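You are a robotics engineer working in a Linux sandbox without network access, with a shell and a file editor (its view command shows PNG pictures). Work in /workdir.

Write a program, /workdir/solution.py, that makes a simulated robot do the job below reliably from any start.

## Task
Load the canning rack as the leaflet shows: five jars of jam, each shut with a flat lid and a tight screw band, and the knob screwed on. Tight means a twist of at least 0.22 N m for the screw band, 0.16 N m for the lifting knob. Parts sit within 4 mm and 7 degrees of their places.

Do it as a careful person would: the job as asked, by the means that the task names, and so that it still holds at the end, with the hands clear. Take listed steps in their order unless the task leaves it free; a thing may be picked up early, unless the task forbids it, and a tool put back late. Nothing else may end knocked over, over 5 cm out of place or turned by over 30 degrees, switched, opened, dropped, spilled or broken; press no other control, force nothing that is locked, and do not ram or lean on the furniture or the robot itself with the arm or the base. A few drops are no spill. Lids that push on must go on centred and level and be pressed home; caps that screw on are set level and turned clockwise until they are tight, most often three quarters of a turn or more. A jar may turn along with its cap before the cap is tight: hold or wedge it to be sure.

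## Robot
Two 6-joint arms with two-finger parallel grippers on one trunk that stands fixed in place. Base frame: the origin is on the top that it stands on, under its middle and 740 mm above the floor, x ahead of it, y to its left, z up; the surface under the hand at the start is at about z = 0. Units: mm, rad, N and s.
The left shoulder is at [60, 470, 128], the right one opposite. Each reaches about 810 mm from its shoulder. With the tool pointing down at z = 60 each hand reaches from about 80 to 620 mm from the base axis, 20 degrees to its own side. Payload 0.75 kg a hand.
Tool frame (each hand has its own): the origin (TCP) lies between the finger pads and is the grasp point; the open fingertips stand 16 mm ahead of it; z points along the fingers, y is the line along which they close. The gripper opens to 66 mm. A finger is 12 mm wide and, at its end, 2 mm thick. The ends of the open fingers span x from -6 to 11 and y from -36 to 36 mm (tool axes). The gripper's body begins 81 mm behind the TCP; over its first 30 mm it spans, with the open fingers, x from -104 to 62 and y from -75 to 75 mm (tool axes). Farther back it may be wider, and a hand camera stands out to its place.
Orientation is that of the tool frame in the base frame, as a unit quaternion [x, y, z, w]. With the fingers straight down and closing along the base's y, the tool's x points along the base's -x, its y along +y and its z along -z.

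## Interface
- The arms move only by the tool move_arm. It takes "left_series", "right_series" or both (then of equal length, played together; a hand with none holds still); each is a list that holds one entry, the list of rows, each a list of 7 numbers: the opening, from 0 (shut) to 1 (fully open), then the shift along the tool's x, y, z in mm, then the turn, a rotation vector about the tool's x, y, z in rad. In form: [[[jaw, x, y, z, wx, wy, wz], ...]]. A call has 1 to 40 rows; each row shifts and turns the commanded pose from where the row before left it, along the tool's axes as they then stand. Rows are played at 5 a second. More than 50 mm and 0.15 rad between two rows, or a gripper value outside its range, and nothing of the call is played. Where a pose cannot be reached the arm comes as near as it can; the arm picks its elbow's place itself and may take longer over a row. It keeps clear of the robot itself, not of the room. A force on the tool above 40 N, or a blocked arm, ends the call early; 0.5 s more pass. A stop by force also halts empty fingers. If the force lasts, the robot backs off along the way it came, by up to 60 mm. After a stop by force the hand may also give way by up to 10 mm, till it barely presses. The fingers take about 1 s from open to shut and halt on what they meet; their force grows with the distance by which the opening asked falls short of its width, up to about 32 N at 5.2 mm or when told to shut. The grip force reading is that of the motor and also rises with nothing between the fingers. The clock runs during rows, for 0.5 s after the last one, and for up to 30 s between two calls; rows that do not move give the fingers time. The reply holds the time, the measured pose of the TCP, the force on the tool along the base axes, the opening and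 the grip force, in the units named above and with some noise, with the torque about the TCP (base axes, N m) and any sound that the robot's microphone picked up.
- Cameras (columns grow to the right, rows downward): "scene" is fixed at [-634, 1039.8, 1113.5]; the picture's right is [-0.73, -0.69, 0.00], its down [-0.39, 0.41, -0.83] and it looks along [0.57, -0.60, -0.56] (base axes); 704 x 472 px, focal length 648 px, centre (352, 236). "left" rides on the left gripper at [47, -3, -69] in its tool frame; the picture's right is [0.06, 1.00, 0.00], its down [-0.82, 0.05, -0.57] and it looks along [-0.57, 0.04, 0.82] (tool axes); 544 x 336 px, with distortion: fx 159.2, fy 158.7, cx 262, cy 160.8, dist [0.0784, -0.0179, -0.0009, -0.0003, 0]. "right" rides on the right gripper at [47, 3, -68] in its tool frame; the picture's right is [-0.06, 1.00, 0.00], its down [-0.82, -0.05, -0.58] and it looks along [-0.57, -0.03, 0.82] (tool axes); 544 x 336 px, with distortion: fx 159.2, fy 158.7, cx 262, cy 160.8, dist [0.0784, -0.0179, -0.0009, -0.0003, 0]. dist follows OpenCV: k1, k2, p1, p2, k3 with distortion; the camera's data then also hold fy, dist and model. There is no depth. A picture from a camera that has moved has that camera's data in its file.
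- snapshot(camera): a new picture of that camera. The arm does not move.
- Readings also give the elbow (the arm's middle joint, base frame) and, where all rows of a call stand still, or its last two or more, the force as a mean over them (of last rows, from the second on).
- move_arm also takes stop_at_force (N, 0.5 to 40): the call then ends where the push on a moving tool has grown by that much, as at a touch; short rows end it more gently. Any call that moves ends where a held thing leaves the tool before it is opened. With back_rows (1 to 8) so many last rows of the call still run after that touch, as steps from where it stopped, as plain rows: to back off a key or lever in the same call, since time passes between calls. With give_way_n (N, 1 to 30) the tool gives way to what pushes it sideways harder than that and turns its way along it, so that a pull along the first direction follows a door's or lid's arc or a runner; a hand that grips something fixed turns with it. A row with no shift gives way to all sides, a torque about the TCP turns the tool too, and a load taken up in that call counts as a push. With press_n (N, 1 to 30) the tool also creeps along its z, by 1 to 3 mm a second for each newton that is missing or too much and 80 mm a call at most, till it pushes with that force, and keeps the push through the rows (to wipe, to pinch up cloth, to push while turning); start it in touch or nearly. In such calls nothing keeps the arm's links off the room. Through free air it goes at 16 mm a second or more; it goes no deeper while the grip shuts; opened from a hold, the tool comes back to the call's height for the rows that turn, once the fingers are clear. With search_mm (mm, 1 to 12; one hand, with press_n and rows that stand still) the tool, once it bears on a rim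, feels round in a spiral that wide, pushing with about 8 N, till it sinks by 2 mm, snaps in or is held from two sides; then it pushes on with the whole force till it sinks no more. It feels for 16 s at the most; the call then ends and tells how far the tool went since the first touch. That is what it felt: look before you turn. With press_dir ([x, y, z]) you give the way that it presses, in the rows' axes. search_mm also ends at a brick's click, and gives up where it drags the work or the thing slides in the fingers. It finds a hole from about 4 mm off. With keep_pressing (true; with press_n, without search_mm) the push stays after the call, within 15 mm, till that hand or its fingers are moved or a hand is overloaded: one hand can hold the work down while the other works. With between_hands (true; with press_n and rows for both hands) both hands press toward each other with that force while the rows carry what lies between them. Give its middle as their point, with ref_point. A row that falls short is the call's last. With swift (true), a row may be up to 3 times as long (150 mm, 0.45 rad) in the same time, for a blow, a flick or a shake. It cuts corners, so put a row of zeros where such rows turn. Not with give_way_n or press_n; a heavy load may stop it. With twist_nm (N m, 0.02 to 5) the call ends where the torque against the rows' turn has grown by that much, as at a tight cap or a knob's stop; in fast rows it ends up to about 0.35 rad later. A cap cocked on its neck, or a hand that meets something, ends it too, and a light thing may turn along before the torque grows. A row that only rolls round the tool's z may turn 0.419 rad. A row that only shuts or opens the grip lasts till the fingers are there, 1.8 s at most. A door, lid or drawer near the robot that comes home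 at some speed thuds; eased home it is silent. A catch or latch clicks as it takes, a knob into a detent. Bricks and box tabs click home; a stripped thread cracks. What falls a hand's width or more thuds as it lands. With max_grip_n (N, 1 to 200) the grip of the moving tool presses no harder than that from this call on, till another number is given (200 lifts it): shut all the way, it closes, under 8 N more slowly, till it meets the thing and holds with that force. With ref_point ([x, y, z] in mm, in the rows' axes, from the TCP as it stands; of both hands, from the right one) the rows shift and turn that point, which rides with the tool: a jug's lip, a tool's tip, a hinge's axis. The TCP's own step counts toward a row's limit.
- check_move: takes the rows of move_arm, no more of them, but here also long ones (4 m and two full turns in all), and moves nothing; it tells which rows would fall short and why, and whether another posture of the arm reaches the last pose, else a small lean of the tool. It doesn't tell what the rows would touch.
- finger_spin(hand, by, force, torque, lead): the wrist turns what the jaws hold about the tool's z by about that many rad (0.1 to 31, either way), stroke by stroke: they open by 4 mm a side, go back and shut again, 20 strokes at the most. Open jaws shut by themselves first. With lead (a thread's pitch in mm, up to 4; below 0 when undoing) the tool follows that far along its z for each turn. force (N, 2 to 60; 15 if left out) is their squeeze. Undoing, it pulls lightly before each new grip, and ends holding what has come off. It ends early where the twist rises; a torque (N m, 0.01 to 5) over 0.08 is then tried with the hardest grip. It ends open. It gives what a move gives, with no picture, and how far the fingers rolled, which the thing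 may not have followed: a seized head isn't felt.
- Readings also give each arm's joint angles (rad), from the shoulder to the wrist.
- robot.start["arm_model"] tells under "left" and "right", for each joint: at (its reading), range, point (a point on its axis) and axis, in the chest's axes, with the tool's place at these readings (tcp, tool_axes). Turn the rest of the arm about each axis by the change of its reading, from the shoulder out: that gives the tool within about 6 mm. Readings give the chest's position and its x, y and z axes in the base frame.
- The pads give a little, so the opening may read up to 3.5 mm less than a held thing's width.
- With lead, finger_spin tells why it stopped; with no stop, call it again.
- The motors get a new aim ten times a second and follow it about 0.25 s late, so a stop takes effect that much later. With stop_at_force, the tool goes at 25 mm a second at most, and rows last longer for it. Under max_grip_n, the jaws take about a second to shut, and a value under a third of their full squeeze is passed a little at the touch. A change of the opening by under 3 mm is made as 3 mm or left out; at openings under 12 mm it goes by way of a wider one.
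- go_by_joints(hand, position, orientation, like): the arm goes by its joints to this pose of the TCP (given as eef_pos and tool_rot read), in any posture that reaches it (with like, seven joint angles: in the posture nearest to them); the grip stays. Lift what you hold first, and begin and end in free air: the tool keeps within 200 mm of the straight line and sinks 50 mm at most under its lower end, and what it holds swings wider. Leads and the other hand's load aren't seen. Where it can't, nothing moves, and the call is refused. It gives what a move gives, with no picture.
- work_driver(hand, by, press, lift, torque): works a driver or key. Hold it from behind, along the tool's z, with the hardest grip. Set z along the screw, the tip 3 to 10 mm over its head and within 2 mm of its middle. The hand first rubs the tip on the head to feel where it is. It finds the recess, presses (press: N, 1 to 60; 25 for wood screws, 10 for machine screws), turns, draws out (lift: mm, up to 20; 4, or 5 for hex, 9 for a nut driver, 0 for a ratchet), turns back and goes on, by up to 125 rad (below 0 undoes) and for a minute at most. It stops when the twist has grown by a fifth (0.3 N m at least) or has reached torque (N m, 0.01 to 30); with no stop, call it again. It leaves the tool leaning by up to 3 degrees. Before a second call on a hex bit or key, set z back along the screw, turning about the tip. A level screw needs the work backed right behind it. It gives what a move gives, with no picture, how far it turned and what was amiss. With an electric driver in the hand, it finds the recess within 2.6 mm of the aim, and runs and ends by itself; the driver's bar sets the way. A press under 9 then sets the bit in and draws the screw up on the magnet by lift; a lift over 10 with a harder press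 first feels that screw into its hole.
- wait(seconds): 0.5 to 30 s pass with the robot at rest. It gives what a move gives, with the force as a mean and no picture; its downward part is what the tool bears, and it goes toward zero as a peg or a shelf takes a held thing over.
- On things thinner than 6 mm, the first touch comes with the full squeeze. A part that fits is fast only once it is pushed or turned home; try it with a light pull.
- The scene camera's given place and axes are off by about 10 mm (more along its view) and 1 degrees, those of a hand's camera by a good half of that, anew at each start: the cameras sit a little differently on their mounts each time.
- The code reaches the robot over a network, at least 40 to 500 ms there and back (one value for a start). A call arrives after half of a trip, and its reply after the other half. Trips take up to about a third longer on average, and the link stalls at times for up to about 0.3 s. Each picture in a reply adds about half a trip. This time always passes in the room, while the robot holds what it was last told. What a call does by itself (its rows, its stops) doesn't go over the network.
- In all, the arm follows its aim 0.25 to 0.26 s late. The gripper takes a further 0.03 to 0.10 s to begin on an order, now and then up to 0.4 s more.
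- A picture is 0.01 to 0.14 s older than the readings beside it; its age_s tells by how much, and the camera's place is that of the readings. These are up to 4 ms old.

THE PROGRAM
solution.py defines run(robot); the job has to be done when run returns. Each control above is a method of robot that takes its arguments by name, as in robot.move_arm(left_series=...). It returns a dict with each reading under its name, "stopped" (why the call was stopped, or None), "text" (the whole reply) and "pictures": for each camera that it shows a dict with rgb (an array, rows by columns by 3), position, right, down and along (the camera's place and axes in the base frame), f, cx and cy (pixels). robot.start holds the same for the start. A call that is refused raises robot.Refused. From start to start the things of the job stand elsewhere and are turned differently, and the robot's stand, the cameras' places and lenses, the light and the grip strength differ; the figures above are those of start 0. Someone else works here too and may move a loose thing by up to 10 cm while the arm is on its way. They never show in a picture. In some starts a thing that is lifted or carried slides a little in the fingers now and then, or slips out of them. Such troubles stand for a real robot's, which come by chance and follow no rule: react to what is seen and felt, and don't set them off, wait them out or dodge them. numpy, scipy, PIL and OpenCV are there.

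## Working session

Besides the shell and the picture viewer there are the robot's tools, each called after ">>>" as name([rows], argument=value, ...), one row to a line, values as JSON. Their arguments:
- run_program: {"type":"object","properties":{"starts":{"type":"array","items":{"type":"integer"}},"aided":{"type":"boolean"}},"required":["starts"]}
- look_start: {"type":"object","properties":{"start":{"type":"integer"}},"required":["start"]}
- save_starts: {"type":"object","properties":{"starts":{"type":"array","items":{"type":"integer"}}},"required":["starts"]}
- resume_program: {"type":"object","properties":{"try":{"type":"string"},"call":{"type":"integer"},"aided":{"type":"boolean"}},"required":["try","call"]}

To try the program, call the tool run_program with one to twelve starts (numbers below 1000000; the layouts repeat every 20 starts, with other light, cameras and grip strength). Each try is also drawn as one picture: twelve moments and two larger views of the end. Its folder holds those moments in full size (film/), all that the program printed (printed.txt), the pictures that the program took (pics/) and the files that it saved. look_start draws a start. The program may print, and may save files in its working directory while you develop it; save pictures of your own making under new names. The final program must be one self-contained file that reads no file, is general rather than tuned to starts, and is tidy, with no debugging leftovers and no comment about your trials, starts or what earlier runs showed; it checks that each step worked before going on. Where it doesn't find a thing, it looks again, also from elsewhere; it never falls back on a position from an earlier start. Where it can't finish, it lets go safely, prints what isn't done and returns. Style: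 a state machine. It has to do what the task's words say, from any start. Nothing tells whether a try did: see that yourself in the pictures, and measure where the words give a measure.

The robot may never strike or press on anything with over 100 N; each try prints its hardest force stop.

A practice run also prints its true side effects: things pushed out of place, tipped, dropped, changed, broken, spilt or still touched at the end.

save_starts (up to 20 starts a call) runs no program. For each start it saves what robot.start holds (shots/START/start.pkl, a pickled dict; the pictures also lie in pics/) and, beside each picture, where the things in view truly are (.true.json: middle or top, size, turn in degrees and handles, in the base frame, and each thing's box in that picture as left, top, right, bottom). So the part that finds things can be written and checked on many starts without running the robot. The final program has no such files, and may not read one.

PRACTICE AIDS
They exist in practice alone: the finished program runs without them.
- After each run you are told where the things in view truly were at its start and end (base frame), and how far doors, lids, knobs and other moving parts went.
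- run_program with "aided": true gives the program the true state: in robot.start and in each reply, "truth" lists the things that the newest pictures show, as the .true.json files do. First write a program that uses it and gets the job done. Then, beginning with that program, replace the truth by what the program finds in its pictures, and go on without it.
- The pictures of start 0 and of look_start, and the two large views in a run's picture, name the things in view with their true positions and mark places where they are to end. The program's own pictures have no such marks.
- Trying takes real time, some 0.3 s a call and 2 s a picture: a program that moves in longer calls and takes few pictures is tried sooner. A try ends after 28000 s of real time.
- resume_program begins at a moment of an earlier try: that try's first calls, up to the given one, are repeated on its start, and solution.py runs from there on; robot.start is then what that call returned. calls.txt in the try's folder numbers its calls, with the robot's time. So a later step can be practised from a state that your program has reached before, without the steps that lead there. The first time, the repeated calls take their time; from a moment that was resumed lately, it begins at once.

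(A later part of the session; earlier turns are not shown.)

```bash
cd /workdir && ls dev && wc -l dev/p*.py
```

```text
__pycache__
aims.py
bias.py
build.py
calib.py
core.py
data.py
dettest.py
dims.py
downstat.py
drop.py
dropsum.py
dry.py
e1.py
ed.py
exp.py
fallen.pkl
fallentest.py
final_033.py
final_candidate.py
findtest.py
findviews.pkl
finger.pkl
fingerba.py
fric.py
full.py
geo.py
harness.py
head.txt
heldstat.py
hues.py
ins.py
kin.py
kinfit.pkl
kinfit.py
kinobs.pkl
knobset.py
knobtest.py
knobviews.pkl
kt1.pkl
kt1.py
kt2.py
kt3.py
lagdata.py
lagfit.py
layouts.pkl
lib0.py
lidR.npy
liddata.py
lids.pkl
lidshow.py
lidstat.py
lidtest.py
lidview.py
mounts.pkl
nomtest.py
nomtest2.py
offsets.pkl
old10
old11
old12
old6
old7
old8
old9
old_job.txt
p1_base.py
p2_arm.py
p3_view.py
p4_things.py
p5_hand.py
p6_job.py
pics.py
pr.sh
rack0.py
rack1.py
rack2.py
rackposes.pkl
racks.pkl
racktest.py
rec.py
release.py
replay.py
res.py
sheet.py
slips.py
sm.sh
t1.py
t2.py
t3.py
t4.py
t5.py
t6.py
twiststat.py
vis0.py
wants.py
   111 dev/p1_base.py
   236 dev/p2_arm.py
   299 dev/p3_view.py
   268 dev/p4_things.py
   205 dev/p5_hand.py
   950 dev/p6_job.py
     7 dev/pics.py
  2076 total
```

```bash
cd /workdir && cat dev/p6_job.py | sed -n 1,520p
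```

```text
# ---------------------------------------------------------------- the job

SLOT_RADIUS, RING_TOP, POST_TOP, POST_WIDTH = 70.0, 31.0, 100.0, 11.0
THREAD_LEAD, BAND_TRAVEL = 4.0, 5.0
KNOB_LEAD, KNOB_THREAD = 1.25, 12 * np.pi  # its sinking in one turn, and the turn that takes it down the post
BAND_TWIST, KNOB_TWIST = 0.52, 0.3  # N m as read, well over what the job asks, since the readings hold friction
TIP = np.array([2.6, 0.0, 16.0])
CLEAR = 145.0
MOST_TRIES = 10
EMPTY, JARRED, LIDDED, STARTED, SEATED, TIGHT = range(6)

# Its arm; how far below its top the fingertips go; the grip in N; how far its top rests above the rim
# (or the post's tip) that takes it. Counted from that rest: the height for a last look, the height from
# which it goes straight down, and how far past its rest the hand aims.
Handling = namedtuple("Handling", "side depth grip rest hover entry beyond")
HANDLING = {JAR: Handling("right", 30.0, 200, 0.0, 50.0, 25.0, 2.0), LID: Handling("left", 4.5, 12, 2.5, 30.0, 9.0, -2.2),
            BAND: Handling("left", 11.0, 200, 9.5, 32.0, 9.0, 1.5), KNOB: Handling("right", 15.0, 200, 23.5, 50.0, 3.0, 2.0)}
STRETCH = {"left": ((70, 20), (640, 580)), "right": ((40, -540), (640, -60))}
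OUTLOOKS = {"left": [(230, 150, 0), (370, 170, 0), (370, 330, 0), (230, 330, 0), (380, 450, 0), (240, 240, -1.5), (300, 400, 1.4)],
            "right": [(180, -250, 0), (340, -280, 0), (420, -330, 0), (260, -400, 0), (330, -180, 0), (200, -280, 1.8), (340, -380, -1.2)]}
PARK = {"left": (290, 370, 215), "right": (290, -370, 215)}
WORK_SPOT, FRONT_RING = np.array([208.0, -36.0]), -0.41
NUDGES = [(0, 0), (0, 0), (1.5, 0), (-1.5, 0), (0, 1.5), (0, -1.5)]


def holding_jar(jar, way):
    """The tool's pose that pinches a jar's body, coming in low from the side that way points to."""
    return reaching(hand_axes(way + np.pi, np.pi / 2 - 0.42), [2.6, 0, 11], [*jar[:2, 3], 44])


def turning_band(jar, way):
    """The tool's pose that pinches a jar's band, leaning away from the hand that holds the jar."""
    return reaching(hand_axes(way + 0.08, 0.47), [2.6, 0, 13], [*jar[:2, 3], 69])


class Slot:
    """A wire ring of the rack, or its post: how far it is loaded and screwed, and where each arm has seen its rim."""

    def __init__(self, place):
        self.place, self.stage, self.rims = place, EMPTY, {}
        self.shifts, self.turned, self.borne = 0, 0.0, 0.0


class Job:
    """The state machine: each state is a method that returns the next one."""

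    def __init__(self, robot):
        self.hands = {side: Hand(robot, side) for side in ("left", "right")}
        self.left, self.right = self.hands.values()
        self.slots = [Slot(SLOT_RADIUS * level(np.pi / 2 + i * 2 * np.pi / 5) + JAR.top * UP) for i in range(5)]
        self.post = Slot(POST_TOP * UP)
        self.loose = {kind: [] for kind in HANDLING}
        self.taken = {kind: [] for kind in HANDLING}
        self.fallen, self.mishaps = [], []
        self.rack = self.kind = self.slot = self.thing = self.fall = None
        self.hand, self.resume = self.right, self.fit_cameras
        self.tries = Counter()

    @property
    def troubles(self):
        return Trouble, self.left.robot.Refused, np.linalg.LinAlgError

    # ---- where things are

    @property
    def seat(self):
        """The pose that the thing of the present step is to have."""
        return raised(self.rim(self.slot, self.hand), HANDLING[self.kind].rest)

    def other(self, hand):
        return self.left if hand is self.right else self.right

    def rim(self, slot, hand):
        """The pose of the rim of the slot's jar, or of the post's tip, as this hand knows it."""
        return slot.rims.get(hand.side, slot.rims.get("right", frame(origin=apply(self.rack, slot.place))))

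    def note(self, kind, view, *guesses):
        """Updates the list of loose things of a kind from a view of the hand's side of the table and round the guesses."""
        corners = np.array([*STRETCH[self.hand.side], *(g[:2, 3] + by for g in guesses for by in (-70, 70))])
        margin = np.array([0, 60 * bool(self.mishaps)])  # what was dropped may have rolled
        low, high = corners.min(0) - margin, corners.max(0) + margin
        found = [f for f in find_things(kind, view, low, high, *guesses) if apart(f[0], self.rack) > PLATE_RADIUS]
        for pose, quality in found:
            quality -= np.linalg.norm(view.eye - pose[:3, 3]) / 1500
            near = [t for t in self.loose[kind] if apart(t[0], pose) < 0.8 * kind.width]
            if all(quality > q for _, q in near):
                self.forget(kind, pose)
                self.loose[kind].append((pose, quality))
        if kind is JAR and self.mishaps:
            fallen = find_fallen_jars(self.without_jars(view), low - [60, 0], high + [60, 0])
            self.fallen = fallen + [old for old in self.fallen if all(np.linalg.norm(old - new) > 45 for new in fallen)]
        return [pose for pose, _ in found]

    def without_jars(self, view):
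        """The view without the jars that are known to stand on the table or in the rack."""
        view = copy(view)
        for top in [pose for pose, _ in self.loose[JAR]] + [self.rim(s, self.right) for s in self.slots if s.stage > EMPTY]:
            view.hide(top, JAR.width / 2 + 1, JAR.height)
        return view

    def glimpses(self):
        """The places near the rack where the knob may be, but hasn't been seen from close by."""
        return [pose for pose, quality in self.loose[KNOB] if quality < 1 and apart(pose, self.rack) < 280]

    def forget(self, kind, pose):
        self.loose[kind] = [t for t in self.loose[kind] if apart(t[0], pose) >= 0.8 * kind.width]

    def see_rack(self, view):
        """The rack's pose in a view, or None. It takes more holes to bear out a move than a rack at rest."""
        best, most = None, 0.0
        for guess in [self.rack, *likely_racks(view, self.rack[:2, 3])]:
            rack, count = track_rack(view, guess, (4, 4, 1.5, 0.006, 0.006, 0.03))
            move, spots = self.rack_move(rack), len(dark_spots(view, (-65, -65), (65, 65), rack))
            score = count * np.interp(move, (5, 30), (1, 0.8))
            if score > most and count >= (max(10, 0.35 * spots) if move < 6 else max(25, 0.45 * spots)):
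                best, most = rack, score
        print('    rack', round(most), None if best is None else difference(best, self.rack))  #dbg
        return best

    def rack_move(self, rack):
        """How far the rack's rings have gone if it has this pose."""
        return max(np.linalg.norm(apply(rack, s.place) - apply(self.rack, s.place)) for s in self.slots)

    def follow_rack(self, view, exact):
        """Takes over where a view shows the rack: exactly, or only if it was moved. Tells whether it shows."""
        rack = self.see_rack(view)
        if rack is None:
            return False
        rack = frame(rot(UP * heading_of(rack[:3, 0])), rack[:3, 3] * [1, 1, 0])
        moved = self.rack_move(rack) > 6
        if moved:
            print('    RACK MOVED', difference(rack, self.rack))  #dbg
            for slot in self.slots:
                slot.rims = {side: rack @ inv(self.rack) @ rim for side, rim in slot.rims.items()}
        if moved or exact:
            self.rack = rack
        return True

    def jar_shows(self, hand, view):
        """Tells whether a view shows one of the rack's jars where it is known to be."""
        for slot in self.slots:
            if slot.stage > EMPTY:
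                kind = (JAR, LID, BAND)[min(slot.stage, STARTED) - 1]
                top = raised(self.rim(slot, hand), HANDLING[kind].rest - BAND_TRAVEL * (slot.stage > STARTED))
                seen, quality = fit_thing(kind, [view], top, [1.5, 1.5, 1, 0.01, 0.01])
                if quality > 0.6 and apart(seen, top) < 3.5:
                    return True
        return False

    # ---- how the hands get there

    def obstacles(self):
        """What stands on the table: (x, y, radius, top) each."""
        things = [(self.rim(self.post, self.right), 6, 0) if self.post.stage == EMPTY else (self.rim(self.post, self.right), 16, 22)]
        things += [(self.rim(s, self.right), 33, RING_TOP - JAR.top) for s in self.slots]
        things += [(self.rim(s, self.right), 29, 9.5 if s.stage == STARTED else 4.5) for s in self.slots if s.stage > EMPTY]
        things += [(p, kind.width / 2, 2) for kind, loose in self.loose.items() for p, _ in loose]
        things += [(frame(origin=middle), 42, 38) for middle in self.fallen]
        things += [(p, 16, -3) for p in self.taken[LID]]  # the stands of the lids
        return np.array([(*p[:2, 3], radius, p[2, 3] + more) for p, radius, more in things])

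    def carry(self, hand, pose, hover):
        """Carries what the hand holds to this far above a pose. It clears any jar unless the places of all are known."""
        known = len(self.loose[JAR]) + len(self.fallen) + sum(s.stage > EMPTY for s in self.slots) + (hand.kind is JAR)
        floor = BAND.top if known >= len(self.slots) else JAR.top
        hand.carry(hand.above(pose, pose[2, 3] + hover), self.obstacles(), floor)

    def clearance(self, pose, width, own):
        """How far the gripper at this pose keeps from all but the thing at own."""
        posts = [(0, 0, 52, 70), (0, 0, 40, 900), (*self.rack[:2, 3], PLATE_RADIUS + 3, PLATE_TOP)]
        posts += [(*hand.shoulder[:2], 100, 195) for hand in self.hands.values()]
        posts += [post for post in self.obstacles() if np.linalg.norm(post[:2] - own[:2, 3]) > 25]
        points, posts = apply(pose, gripper_points(width)), np.array(posts)
        gaps = np.maximum(np.linalg.norm(points[:, None, :2] - posts[:, :2], axis=2) - posts[:, 2], points[:, 2:] - posts[:, 3])
        behind = max(own[0, 3] + 45, 405) + 0.4 * points[:, 2] - points[:, 0]  # the leaflet leans behind the things
        body = points[(points - pose[:3, 3]) @ pose[:3, 2] < -50]
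        return min(gaps.min(), behind.min(), body[:, 2].min() - MAT_TOP)

    def mishaps_at(self, pose):
        return sum(apart(pose, p) < 15 and np.linalg.norm(difference(pose, p)[3:]) < 0.25 for p in self.mishaps)

    def best_heading(self, hand, pose_at, own, least=60.0):
        """The heading near the arm's own bearing at which the tool's pose is best reached and clear, or None; and its cost."""
        bearing, best = hand.bearing(own[:3, 3]), None
        lift = max(25.0, HANDLING[self.kind].depth + 8) * (own[:3, 2] if own[2, 2] > 0.85 else UP)
        for turn in sorted(np.arange(-3.0, 3.01, 0.2), key=abs):
            if 3 * abs(turn) >= least:
                break
            pose = pose_at(bearing + turn)
            cost = 3 * abs(turn) + 0.5 * max(0.0, np.linalg.norm(hand.wrist(raised(pose, 25))) - 562)
            cost += 10 * self.mishaps_at(pose)
            lifted = hand.posture(shifted(pose, lift)) if cost < least else None
            if lifted is not None and hand.posture(pose) is not None:
                gap = self.clearance(pose, FULL_OPENING, own)
                cost += 2 * max(0.0, 12 - gap) + 0.4 * max(0.0, hand.elbow_out(lifted) + 15 - ELBOW_ROOM)
                if gap > 0 and cost < least:
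                    best, least = bearing + turn, cost
        return best, least

    def best_lean(self, hand, kind, *tops):
        """The lean with which the hand best takes or sets a thing at all these poses, and its heading at the first."""
        best, least = None, 100.0
        for lean in (0.0,) if kind is KNOB else sorted(np.arange(-0.56, 0.57, 0.08).round(2), key=abs):
            cost, headings = 15 * abs(lean), []
            for top in tops:
                heading, more = self.best_heading(hand, lambda a: self.grasp(kind, top, a, lean), top, least - cost)
                cost, headings = cost + more, headings + [heading]
            if None not in headings:
                best, least = (lean, headings[0]), cost
        if best is None:
            raise Trouble(f"the {hand.side} arm can't reach the {kind.name} at {np.round(tops[0][:3, 3])}")
        return best

    def free_sweep(self, hand, own, longest):
        """The first heading and the angle of the longest clockwise stroke that the upright hand can make there."""
        headings = hand.bearing(own[:3, 3]) + np.arange(2.8, -2.81, -0.2)
        poses = [frame(hand_axes(a), own[:3, 3]) for a in headings]
        free = [hand.posture(pose) is not None and self.clearance(pose, FULL_OPENING, own) > 5 for pose in poses]
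        strokes = [(i, n) for n in range(round(longest / 0.2), 4, -1) for i in sorted(range(len(free) - n), key=lambda i: abs(i + n / 2 - 14))
                   if all(free[i:i + n + 1])]
        if not strokes:
            raise Trouble(f"the {hand.side} hand has no room to turn at {np.round(own[:2, 3])}")
        return headings[strokes[0][0]], 0.2 * strokes[0][1]

    def best_hands(self, jar):
        """The hand that holds a jar and the side that it comes from, with the most room for both hands."""
        outward, options = heading_of(jar[:3, 3] - self.rack[:3, 3]), []
        for holder, sign in ((self.left, 1), (self.right, -1)):
            for way in sign * np.arange(0.4, 2.7, 0.1):
                if abs(wrap(way - outward)) > 1.0:
                    continue
                hold, turn, turner = holding_jar(jar, way), turning_band(jar, way), self.other(holder)
                back = shifted(hold, 25 * level(way))
                postures = [holder.posture(pose, -1) for pose in (hold, back, raised(back, 110))]
                if any(q is None or q[4] > -0.2 for q in postures) or any(turner.posture(raised(turn, up)) is None for up in (0, 65)):
                    continue
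                gaps = [self.clearance(pose, FULL_OPENING, jar) for pose in (hold, back, turn)]
                options.append((np.minimum(gaps, 18).min() + 0.05 * np.minimum(gaps, 25).sum() - 3 * abs(abs(way) - 1.5), holder.side, way))
        if not options or max(options)[0] < -1:
            raise Trouble("the hands have no room at a jar")
        print('    hands', max(options))  #dbg
        return self.hands[max(options)[1]], max(options)[2]

    @staticmethod
    def grasp(kind, thing, heading, lean):
        """The tool's pose that takes the thing."""
        axes = swing(UP, thing[:3, 2]) @ hand_axes(heading, lean)
        return reaching(axes, TIP * [0.3, 1, 1] if kind is KNOB else TIP, thing[:3, 3] - HANDLING[kind].depth * thing[:3, 2])

    @staticmethod
    def setting(hand, seat, heading):
        """The tool's pose that puts what it holds at the seat."""
        axes = hand_axes(heading)
        return reaching(swing(axes @ hand.held[:3, 2], seat[:3, 2]) @ axes, hand.held[:3, 3], seat[:3, 3])

    def park(self, hand):
        pose = frame(hand_axes(0), PARK[hand.side])
        if hand.q[4] < 0:
            hand.swing_to(hand.posture(pose))
        elif apart(hand.pose, pose) > 20:
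            hand.fly(pose, CLEAR)

    def withdraw(self, hand):
        """Opens the hand and takes it out, back along its fingers and then up."""
        if hand.pose[2, 3] < CLEAR - 12:
            hand.let_go()
            if hand.q[4] < 0:
                back = shifted(hand.pose, -25 * unit(hand.pose[:3, 2] * [1, 1, 0]))
                hand.move(back, raised(back, 155 - back[2, 3]))
            else:
                hand.move(hand.eased(shifted(hand.pose, -22 * hand.pose[:3, 2])), hand.above(hand.pose, CLEAR), step=[12, 30])

    def views_of(self, hand, top, lean, heading):
        """Views of a place in the rack: from where the hand is if that is above it, and then from several sides."""
        if apart(hand.pose, top) < 25 and hand.pose[2, 3] < top[2, 3] + 85:
            yield hand.look()
        for turn, height in ((0, 45), (0.5, 60), (-0.5, 60)):
            pose = hand.within_reach(frame(hand_axes(heading + turn, lean), top[:3, 3] + height * UP))
            if pose is not None and self.clearance(pose, FULL_OPENING, top) > 3:
                hand.fly(pose, CLEAR)
                yield hand.look()

    def look_at(self, hand, kind, top, lean, heading, spread):
        """Measures a thing in the rack from above; None if it doesn't show."""
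        for view in self.views_of(hand, top, lean, heading):
            seen, quality = fit_thing(kind, [view], top, spread)
            print('    look', kind.name, seen[:3, 3].round(1), difference(seen, top)[:5], '%.2f %.2f' % (quality, face_share(kind, view, seen)))  #dbg
            if is_there(kind, view, seen, quality):
                return seen
            self.follow_rack(view, False)
        return None

    def set_down(self, hand, seat, heading, entry, beyond):
        """Lowers what the hand holds toward the seat; gives how far it is off."""
        foot = apply(hand.held, -hand.kind.height * UP)
        left = hand.lower(self.setting(hand, seat, heading), foot, entry, beyond)
        if not hand.holds():
            raise Trouble(f"the {hand.kind.name} slipped out of the fingers")
        return left

    @staticmethod
    def thread_takes(hand, sweep):
        """Turns the knob onto the post and tries it with a light pull; if it comes off, the hand turns back."""
        was = hand.pose  #dbg
        hand.play(hand.bear(4) + hand.roll(sweep))
        low = hand.pose[2, 3]
        hand.play(hand.bear(-6) + hand.still(2))
        print('    thread', low - was[2, 3], hand.pose[:3, 3] - was[:3, 3], hand.twist, hand.width)  #dbg
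        if not hand.holds():
            raise Trouble("the knob slipped out of the fingers")
        if hand.pose[2, 3] - low < 2.5:
            return True
        hand.play(hand.roll(-sweep))
        return False

    # ---- states: getting ready

    def fit_cameras(self):
        """Finds where each camera sits on its hand, and its colour cast."""
        for hand in (self.right, self.left):
            views = [hand.look()]
            for width in (40, 20, 55, 30):
                hand.set_jaw(width)
                views.append(hand.look())
                mount = find_mount(views[-3:], hand.nominal) if len(views) >= 3 else None
                if mount is not None:
                    break
            hand.set_jaw(FULL_OPENING)
            if mount is None:
                raise Trouble(f"the {hand.side} camera doesn't show its fingers")
            hand.mount, hand.cast = mount, views[0].wood_cast()
        self.resume = self.fit_arms
        return self.resume

    def fit_arms(self):
        """Finds the errors of the joint readings, by looking at the rack from several sides with each hand."""
        sightings = []
        for hand in (self.left, self.right):
            self.park(self.other(hand))
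            place, count = None, 0
            if sightings:
                place = (self.left.forward(sightings[-1][1])[0] @ sightings[-1][2])[:3, 3]
            for turn, back, height, lean in ((0, 130, 230, 0.15), (0.7, 70, 170, 0.3), (-0.7, 70, 170, 0.3), (0, 30, 200, 0.4),
                                             (0, 150, 150, 0), (0.4, 110, 240, 0.2), (-0.4, 110, 240, 0.2), (0, 190, 260, 0.3)):
                aim = np.array([330.0, -40, 0]) if place is None else place
                heading = hand.bearing(aim) + turn
                pose = hand.within_reach(frame(hand_axes(heading, lean), aim * [1, 1, 0] - back * level(heading) + height * UP))
                if pose is None or np.hypot(*pose[:2, 3]) < 190 or count >= 5:
                    continue
                hand.fly(pose, CLEAR)
                view = hand.look()
                rack = search_rack(view, (120, -220), (540, 140))
                if rack is not None and track_rack(view, rack)[1] >= 70:
                    sightings.append((hand, hand.q.copy(), inv(view.tool) @ rack))
                    place, count = rack[:3, 3], count + 1
            if count < 3:
                raise Trouble(f"the {hand.side} hand doesn't see the rack")
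        self.rack, agreeing = find_offsets([self.left, self.right], sightings)
        print("    offsets", np.degrees([self.left.offsets, self.right.offsets]).ravel(), len(sightings), self.rack[:3, 3])  #dbg
        if len(agreeing) < len(sightings) - 1 or min(map(agreeing.count, self.hands.values())) < 3:
            self.left.offsets, self.right.offsets = np.zeros((2, 6))
            raise Trouble("the sightings of the rack don't agree")
        self.resume = self.fetch_rack
        return self.resume

    def rack_spot(self, views):
        """The bare place on the table that lies nearest to where both arms work best."""
        bare = False
        for view in views:
            wood, seen, points = view.plan(view.colours["wood"], (40, -260), (540, 180), 0.0, 2.0)
            bare = bare | (seen & (wood > 0.5))
        bare |= np.linalg.norm(points[..., :2] - self.rack[:2, 3], axis=2) < PLATE_RADIUS + 6
        bare = ndimage.binary_closing(np.pad(bare, 2, "edge"), iterations=2)[2:-2, 2:-2]
        room = 2.0 * ndimage.distance_transform_edt(np.pad(bare, 1))[1:-1, 1:-1]
        off = np.linalg.norm((points[..., :2] - WORK_SPOT) * [1.5, 1], axis=2)
        cost = off + 1.5 * np.maximum(114 - room, 0) + 30 * np.maximum(PLATE_RADIUS + 4 - room, 0)
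        best = np.unravel_index(np.argmin(cost), cost.shape)
        print("    spot", points[best], room[best])  #dbg
        if room[best] < PLATE_RADIUS or off[best] > 70:
            raise Trouble("there is no bare place for the rack")
        return points[best]

    def fetch_rack(self):
        """Carries the empty rack by its post to where both arms reach all of it."""
        hand, views = self.right, []
        for x, y, heading in ((200, -40, 1.3), (200, -160, 0.9), (190, -100, 0)):
            hand.fly(frame(hand_axes(heading), (x, y, 250)), CLEAR)
            views.append(hand.look())
            self.note(JAR, views[-1])
        self.follow_rack(views[-1], True)
        spot = self.rack_spot(views)
        heading = hand.bearing(self.rack[:3, 3])

        def hold(lean):
            return reaching(hand_axes(heading, lean), TIP, apply(self.rack, 62 * UP))

        lean = next((v for v in (0, 0.1, 0.2, 0.3, 0.4) if hand.posture(raised(hold(v), 35)) is not None), 0.4)
        hand.jaw = 45 / FULL_OPENING
        hand.fly(hand.above(shifted(hold(lean), -25 * level(heading)), CLEAR), CLEAR)
        before = self.rack
        if not self.follow_rack(hand.look(), True) or apart(self.rack, before) > 15:
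            raise Trouble("the rack isn't where it was")
        hand.move(raised(hold(lean), 25), hold(lean), step=20)
        hand.settle_at(hold(lean), within=1.2)
        hand.grip(POST_WIDTH)
        taken = hand.pose
        turn = min((wrap(FRONT_RING - heading_of(self.rack[:3, :3] @ s.place)) for s in self.slots), key=abs)
        goal = nudged(self.rack, np.r_[spot - self.rack[:3, 3], 0, 0, turn])
        put = goal @ inv(self.rack) @ taken
        hand.settle_at(raised(taken, 22), within=4)
        hand.move(raised(put, 22), step=15)
        hand.settle_at(raised(put, 10), within=2)
        hand.move(raised(put, -1), step=4, free=False)
        print('    down', difference(hand.pose, put), turn)  #dbg
        self.rack = hand.pose @ inv(taken) @ self.rack
        self.withdraw(hand)
        hand.move(shifted(hand.pose, -40 * level(heading) + 25 * UP))
        if not self.follow_rack(hand.look(), True) or np.linalg.norm(difference(self.rack, goal) * [1, 1, 0, 0, 0, 100]) > 12:
            raise Trouble("the rack isn't where it was to go")
        self.resume = self.plan
        return self.resume

    # ---- states: loading

    def plan(self):
        """Picks the next step, in the leaflet's order."""
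        self.resume = self.plan
        stage = min(slot.stage for slot in self.slots)
        self.loose.update({kind: [] for kind in (JAR, LID, BAND)[:stage]})
        self.fallen = [] if stage > EMPTY else self.fallen
        self.kind = KNOB if stage == TIGHT else (JAR, LID, BAND)[min(stage, LIDDED)]
        self.hand = self.hands[HANDLING[self.kind].side]
        if stage == SEATED and self.glimpses():
            return self.review
        if stage == TIGHT:
            self.slot = self.post
            if self.post.stage > EMPTY:
                return self.finish if self.post.stage == TIGHT else self.screw_knob
        else:
            shoulder = self.hand.shoulder
            self.slot = max((s for s in self.slots if s.stage == stage), key=lambda s: np.linalg.norm(apply(self.rack, s.place) - shoulder))
            if stage >= STARTED:
                return self.run_down if stage == STARTED else self.tighten
        self.park(self.other(self.hand))
        if self.kind is LID and "left" not in self.slot.rims:
            return self.sight_rims
        return self.find if self.fall is None else self.seek

    def sight_rims(self):
        """Measures the rims of the open jars with the hand that will shut them. A jar whose rim doesn't show is checked anew."""
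        hand = self.left
        for slot in self.slots:
            if "left" not in slot.rims:
                guess = self.rim(slot, hand)
                seen = self.look_at(hand, JAR, guess, *self.best_lean(hand, LID, guess), [2.5, 2.5, 1.5, 0.01, 0.01])
                if seen is None:
                    self.hand, self.kind, self.slot, slot.stage = self.right, JAR, slot, EMPTY
                    return self.inspect
                slot.rims["left"] = upright(seen)
        return self.plan

    def find(self):
        """Finds a loose thing of the kind and looks at it from above. What the left hand doesn't find, the right one looks for."""
        kind, hand = self.kind, self.hand
        hand.jaw = 1.0
        outlooks, tried = list(OUTLOOKS[hand.side]), []
        for _ in range(25):
            if kind is JAR and self.fallen:
                return self.examine_jar
            guesses = [t for t in self.loose[kind] if sum(apart(t[0], pose) < 20 for pose in tried) < 2]
            if not guesses:
                if not outlooks:
                    break
                x, y, heading = outlooks.pop(0)
                hand.fly(frame(hand_axes(heading), (x, y, 230)), CLEAR)
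                view = hand.look()
                for other in HANDLING:
                    if other is kind or HANDLING[other].side == hand.side:
                        self.note(other, view)
                continue
            guess = max(guesses, key=lambda t: (t[1] >= 1, min(t[1], 0.7) - apart(t[0], self.rack) / 3000))[0]
            self.forget(kind, guess)
            tried.append(guess)
            try:
                lean, heading = self.best_lean(hand, kind, guess, self.seat)
            except Trouble:
                continue
            print('    guess', guess[:3, 3], guess[:3, 2], lean, heading)  #dbg
            for turn in (0, 0.8):
                hand.fly(hand.above(frame(hand_axes(heading + turn, lean), guess[:3, 3]), max(CLEAR, guess[2, 3] + 95)), CLEAR)
                near = [pose for pose in self.note(kind, hand.look(), guess) if apart(pose, guess) < 25]
                if kind is JAR and self.fallen:
                    break
                if near:
                    self.thing = near[0]
                    return self.examine_knob if kind is KNOB else self.pick
        if hand is self.right:
            raise Trouble(f"no loose {kind.name} is to be seen within reach")
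        self.park(hand)
        self.hand = self.right
        return self.find

    def seek(self):
        """Looks from above round the place where a hand lost a thing."""
        hand, place, self.fall = self.hand, self.fall, None
        for turn in (1.2, 0):
            hand.fly(frame(hand_axes(hand.bearing(place) + turn), [*place[:2], 200]), CLEAR)
            view = hand.look()
            self.follow_rack(view, False)
            self.note(self.kind, view, frame(origin=[*place[:2], self.kind.top]))
        return self.find

    def views_round(self, middle, height):
        """The right hand's views of a place from three sides."""
        hand, views = self.right, []
        hand.rise(CLEAR)
        for turn in (-1.1, 1.1, 0):
            heading = hand.bearing(middle) + turn
            pose = hand.within_reach(frame(hand_axes(heading), middle - 30 * abs(turn) * level(heading) + height * UP))
```

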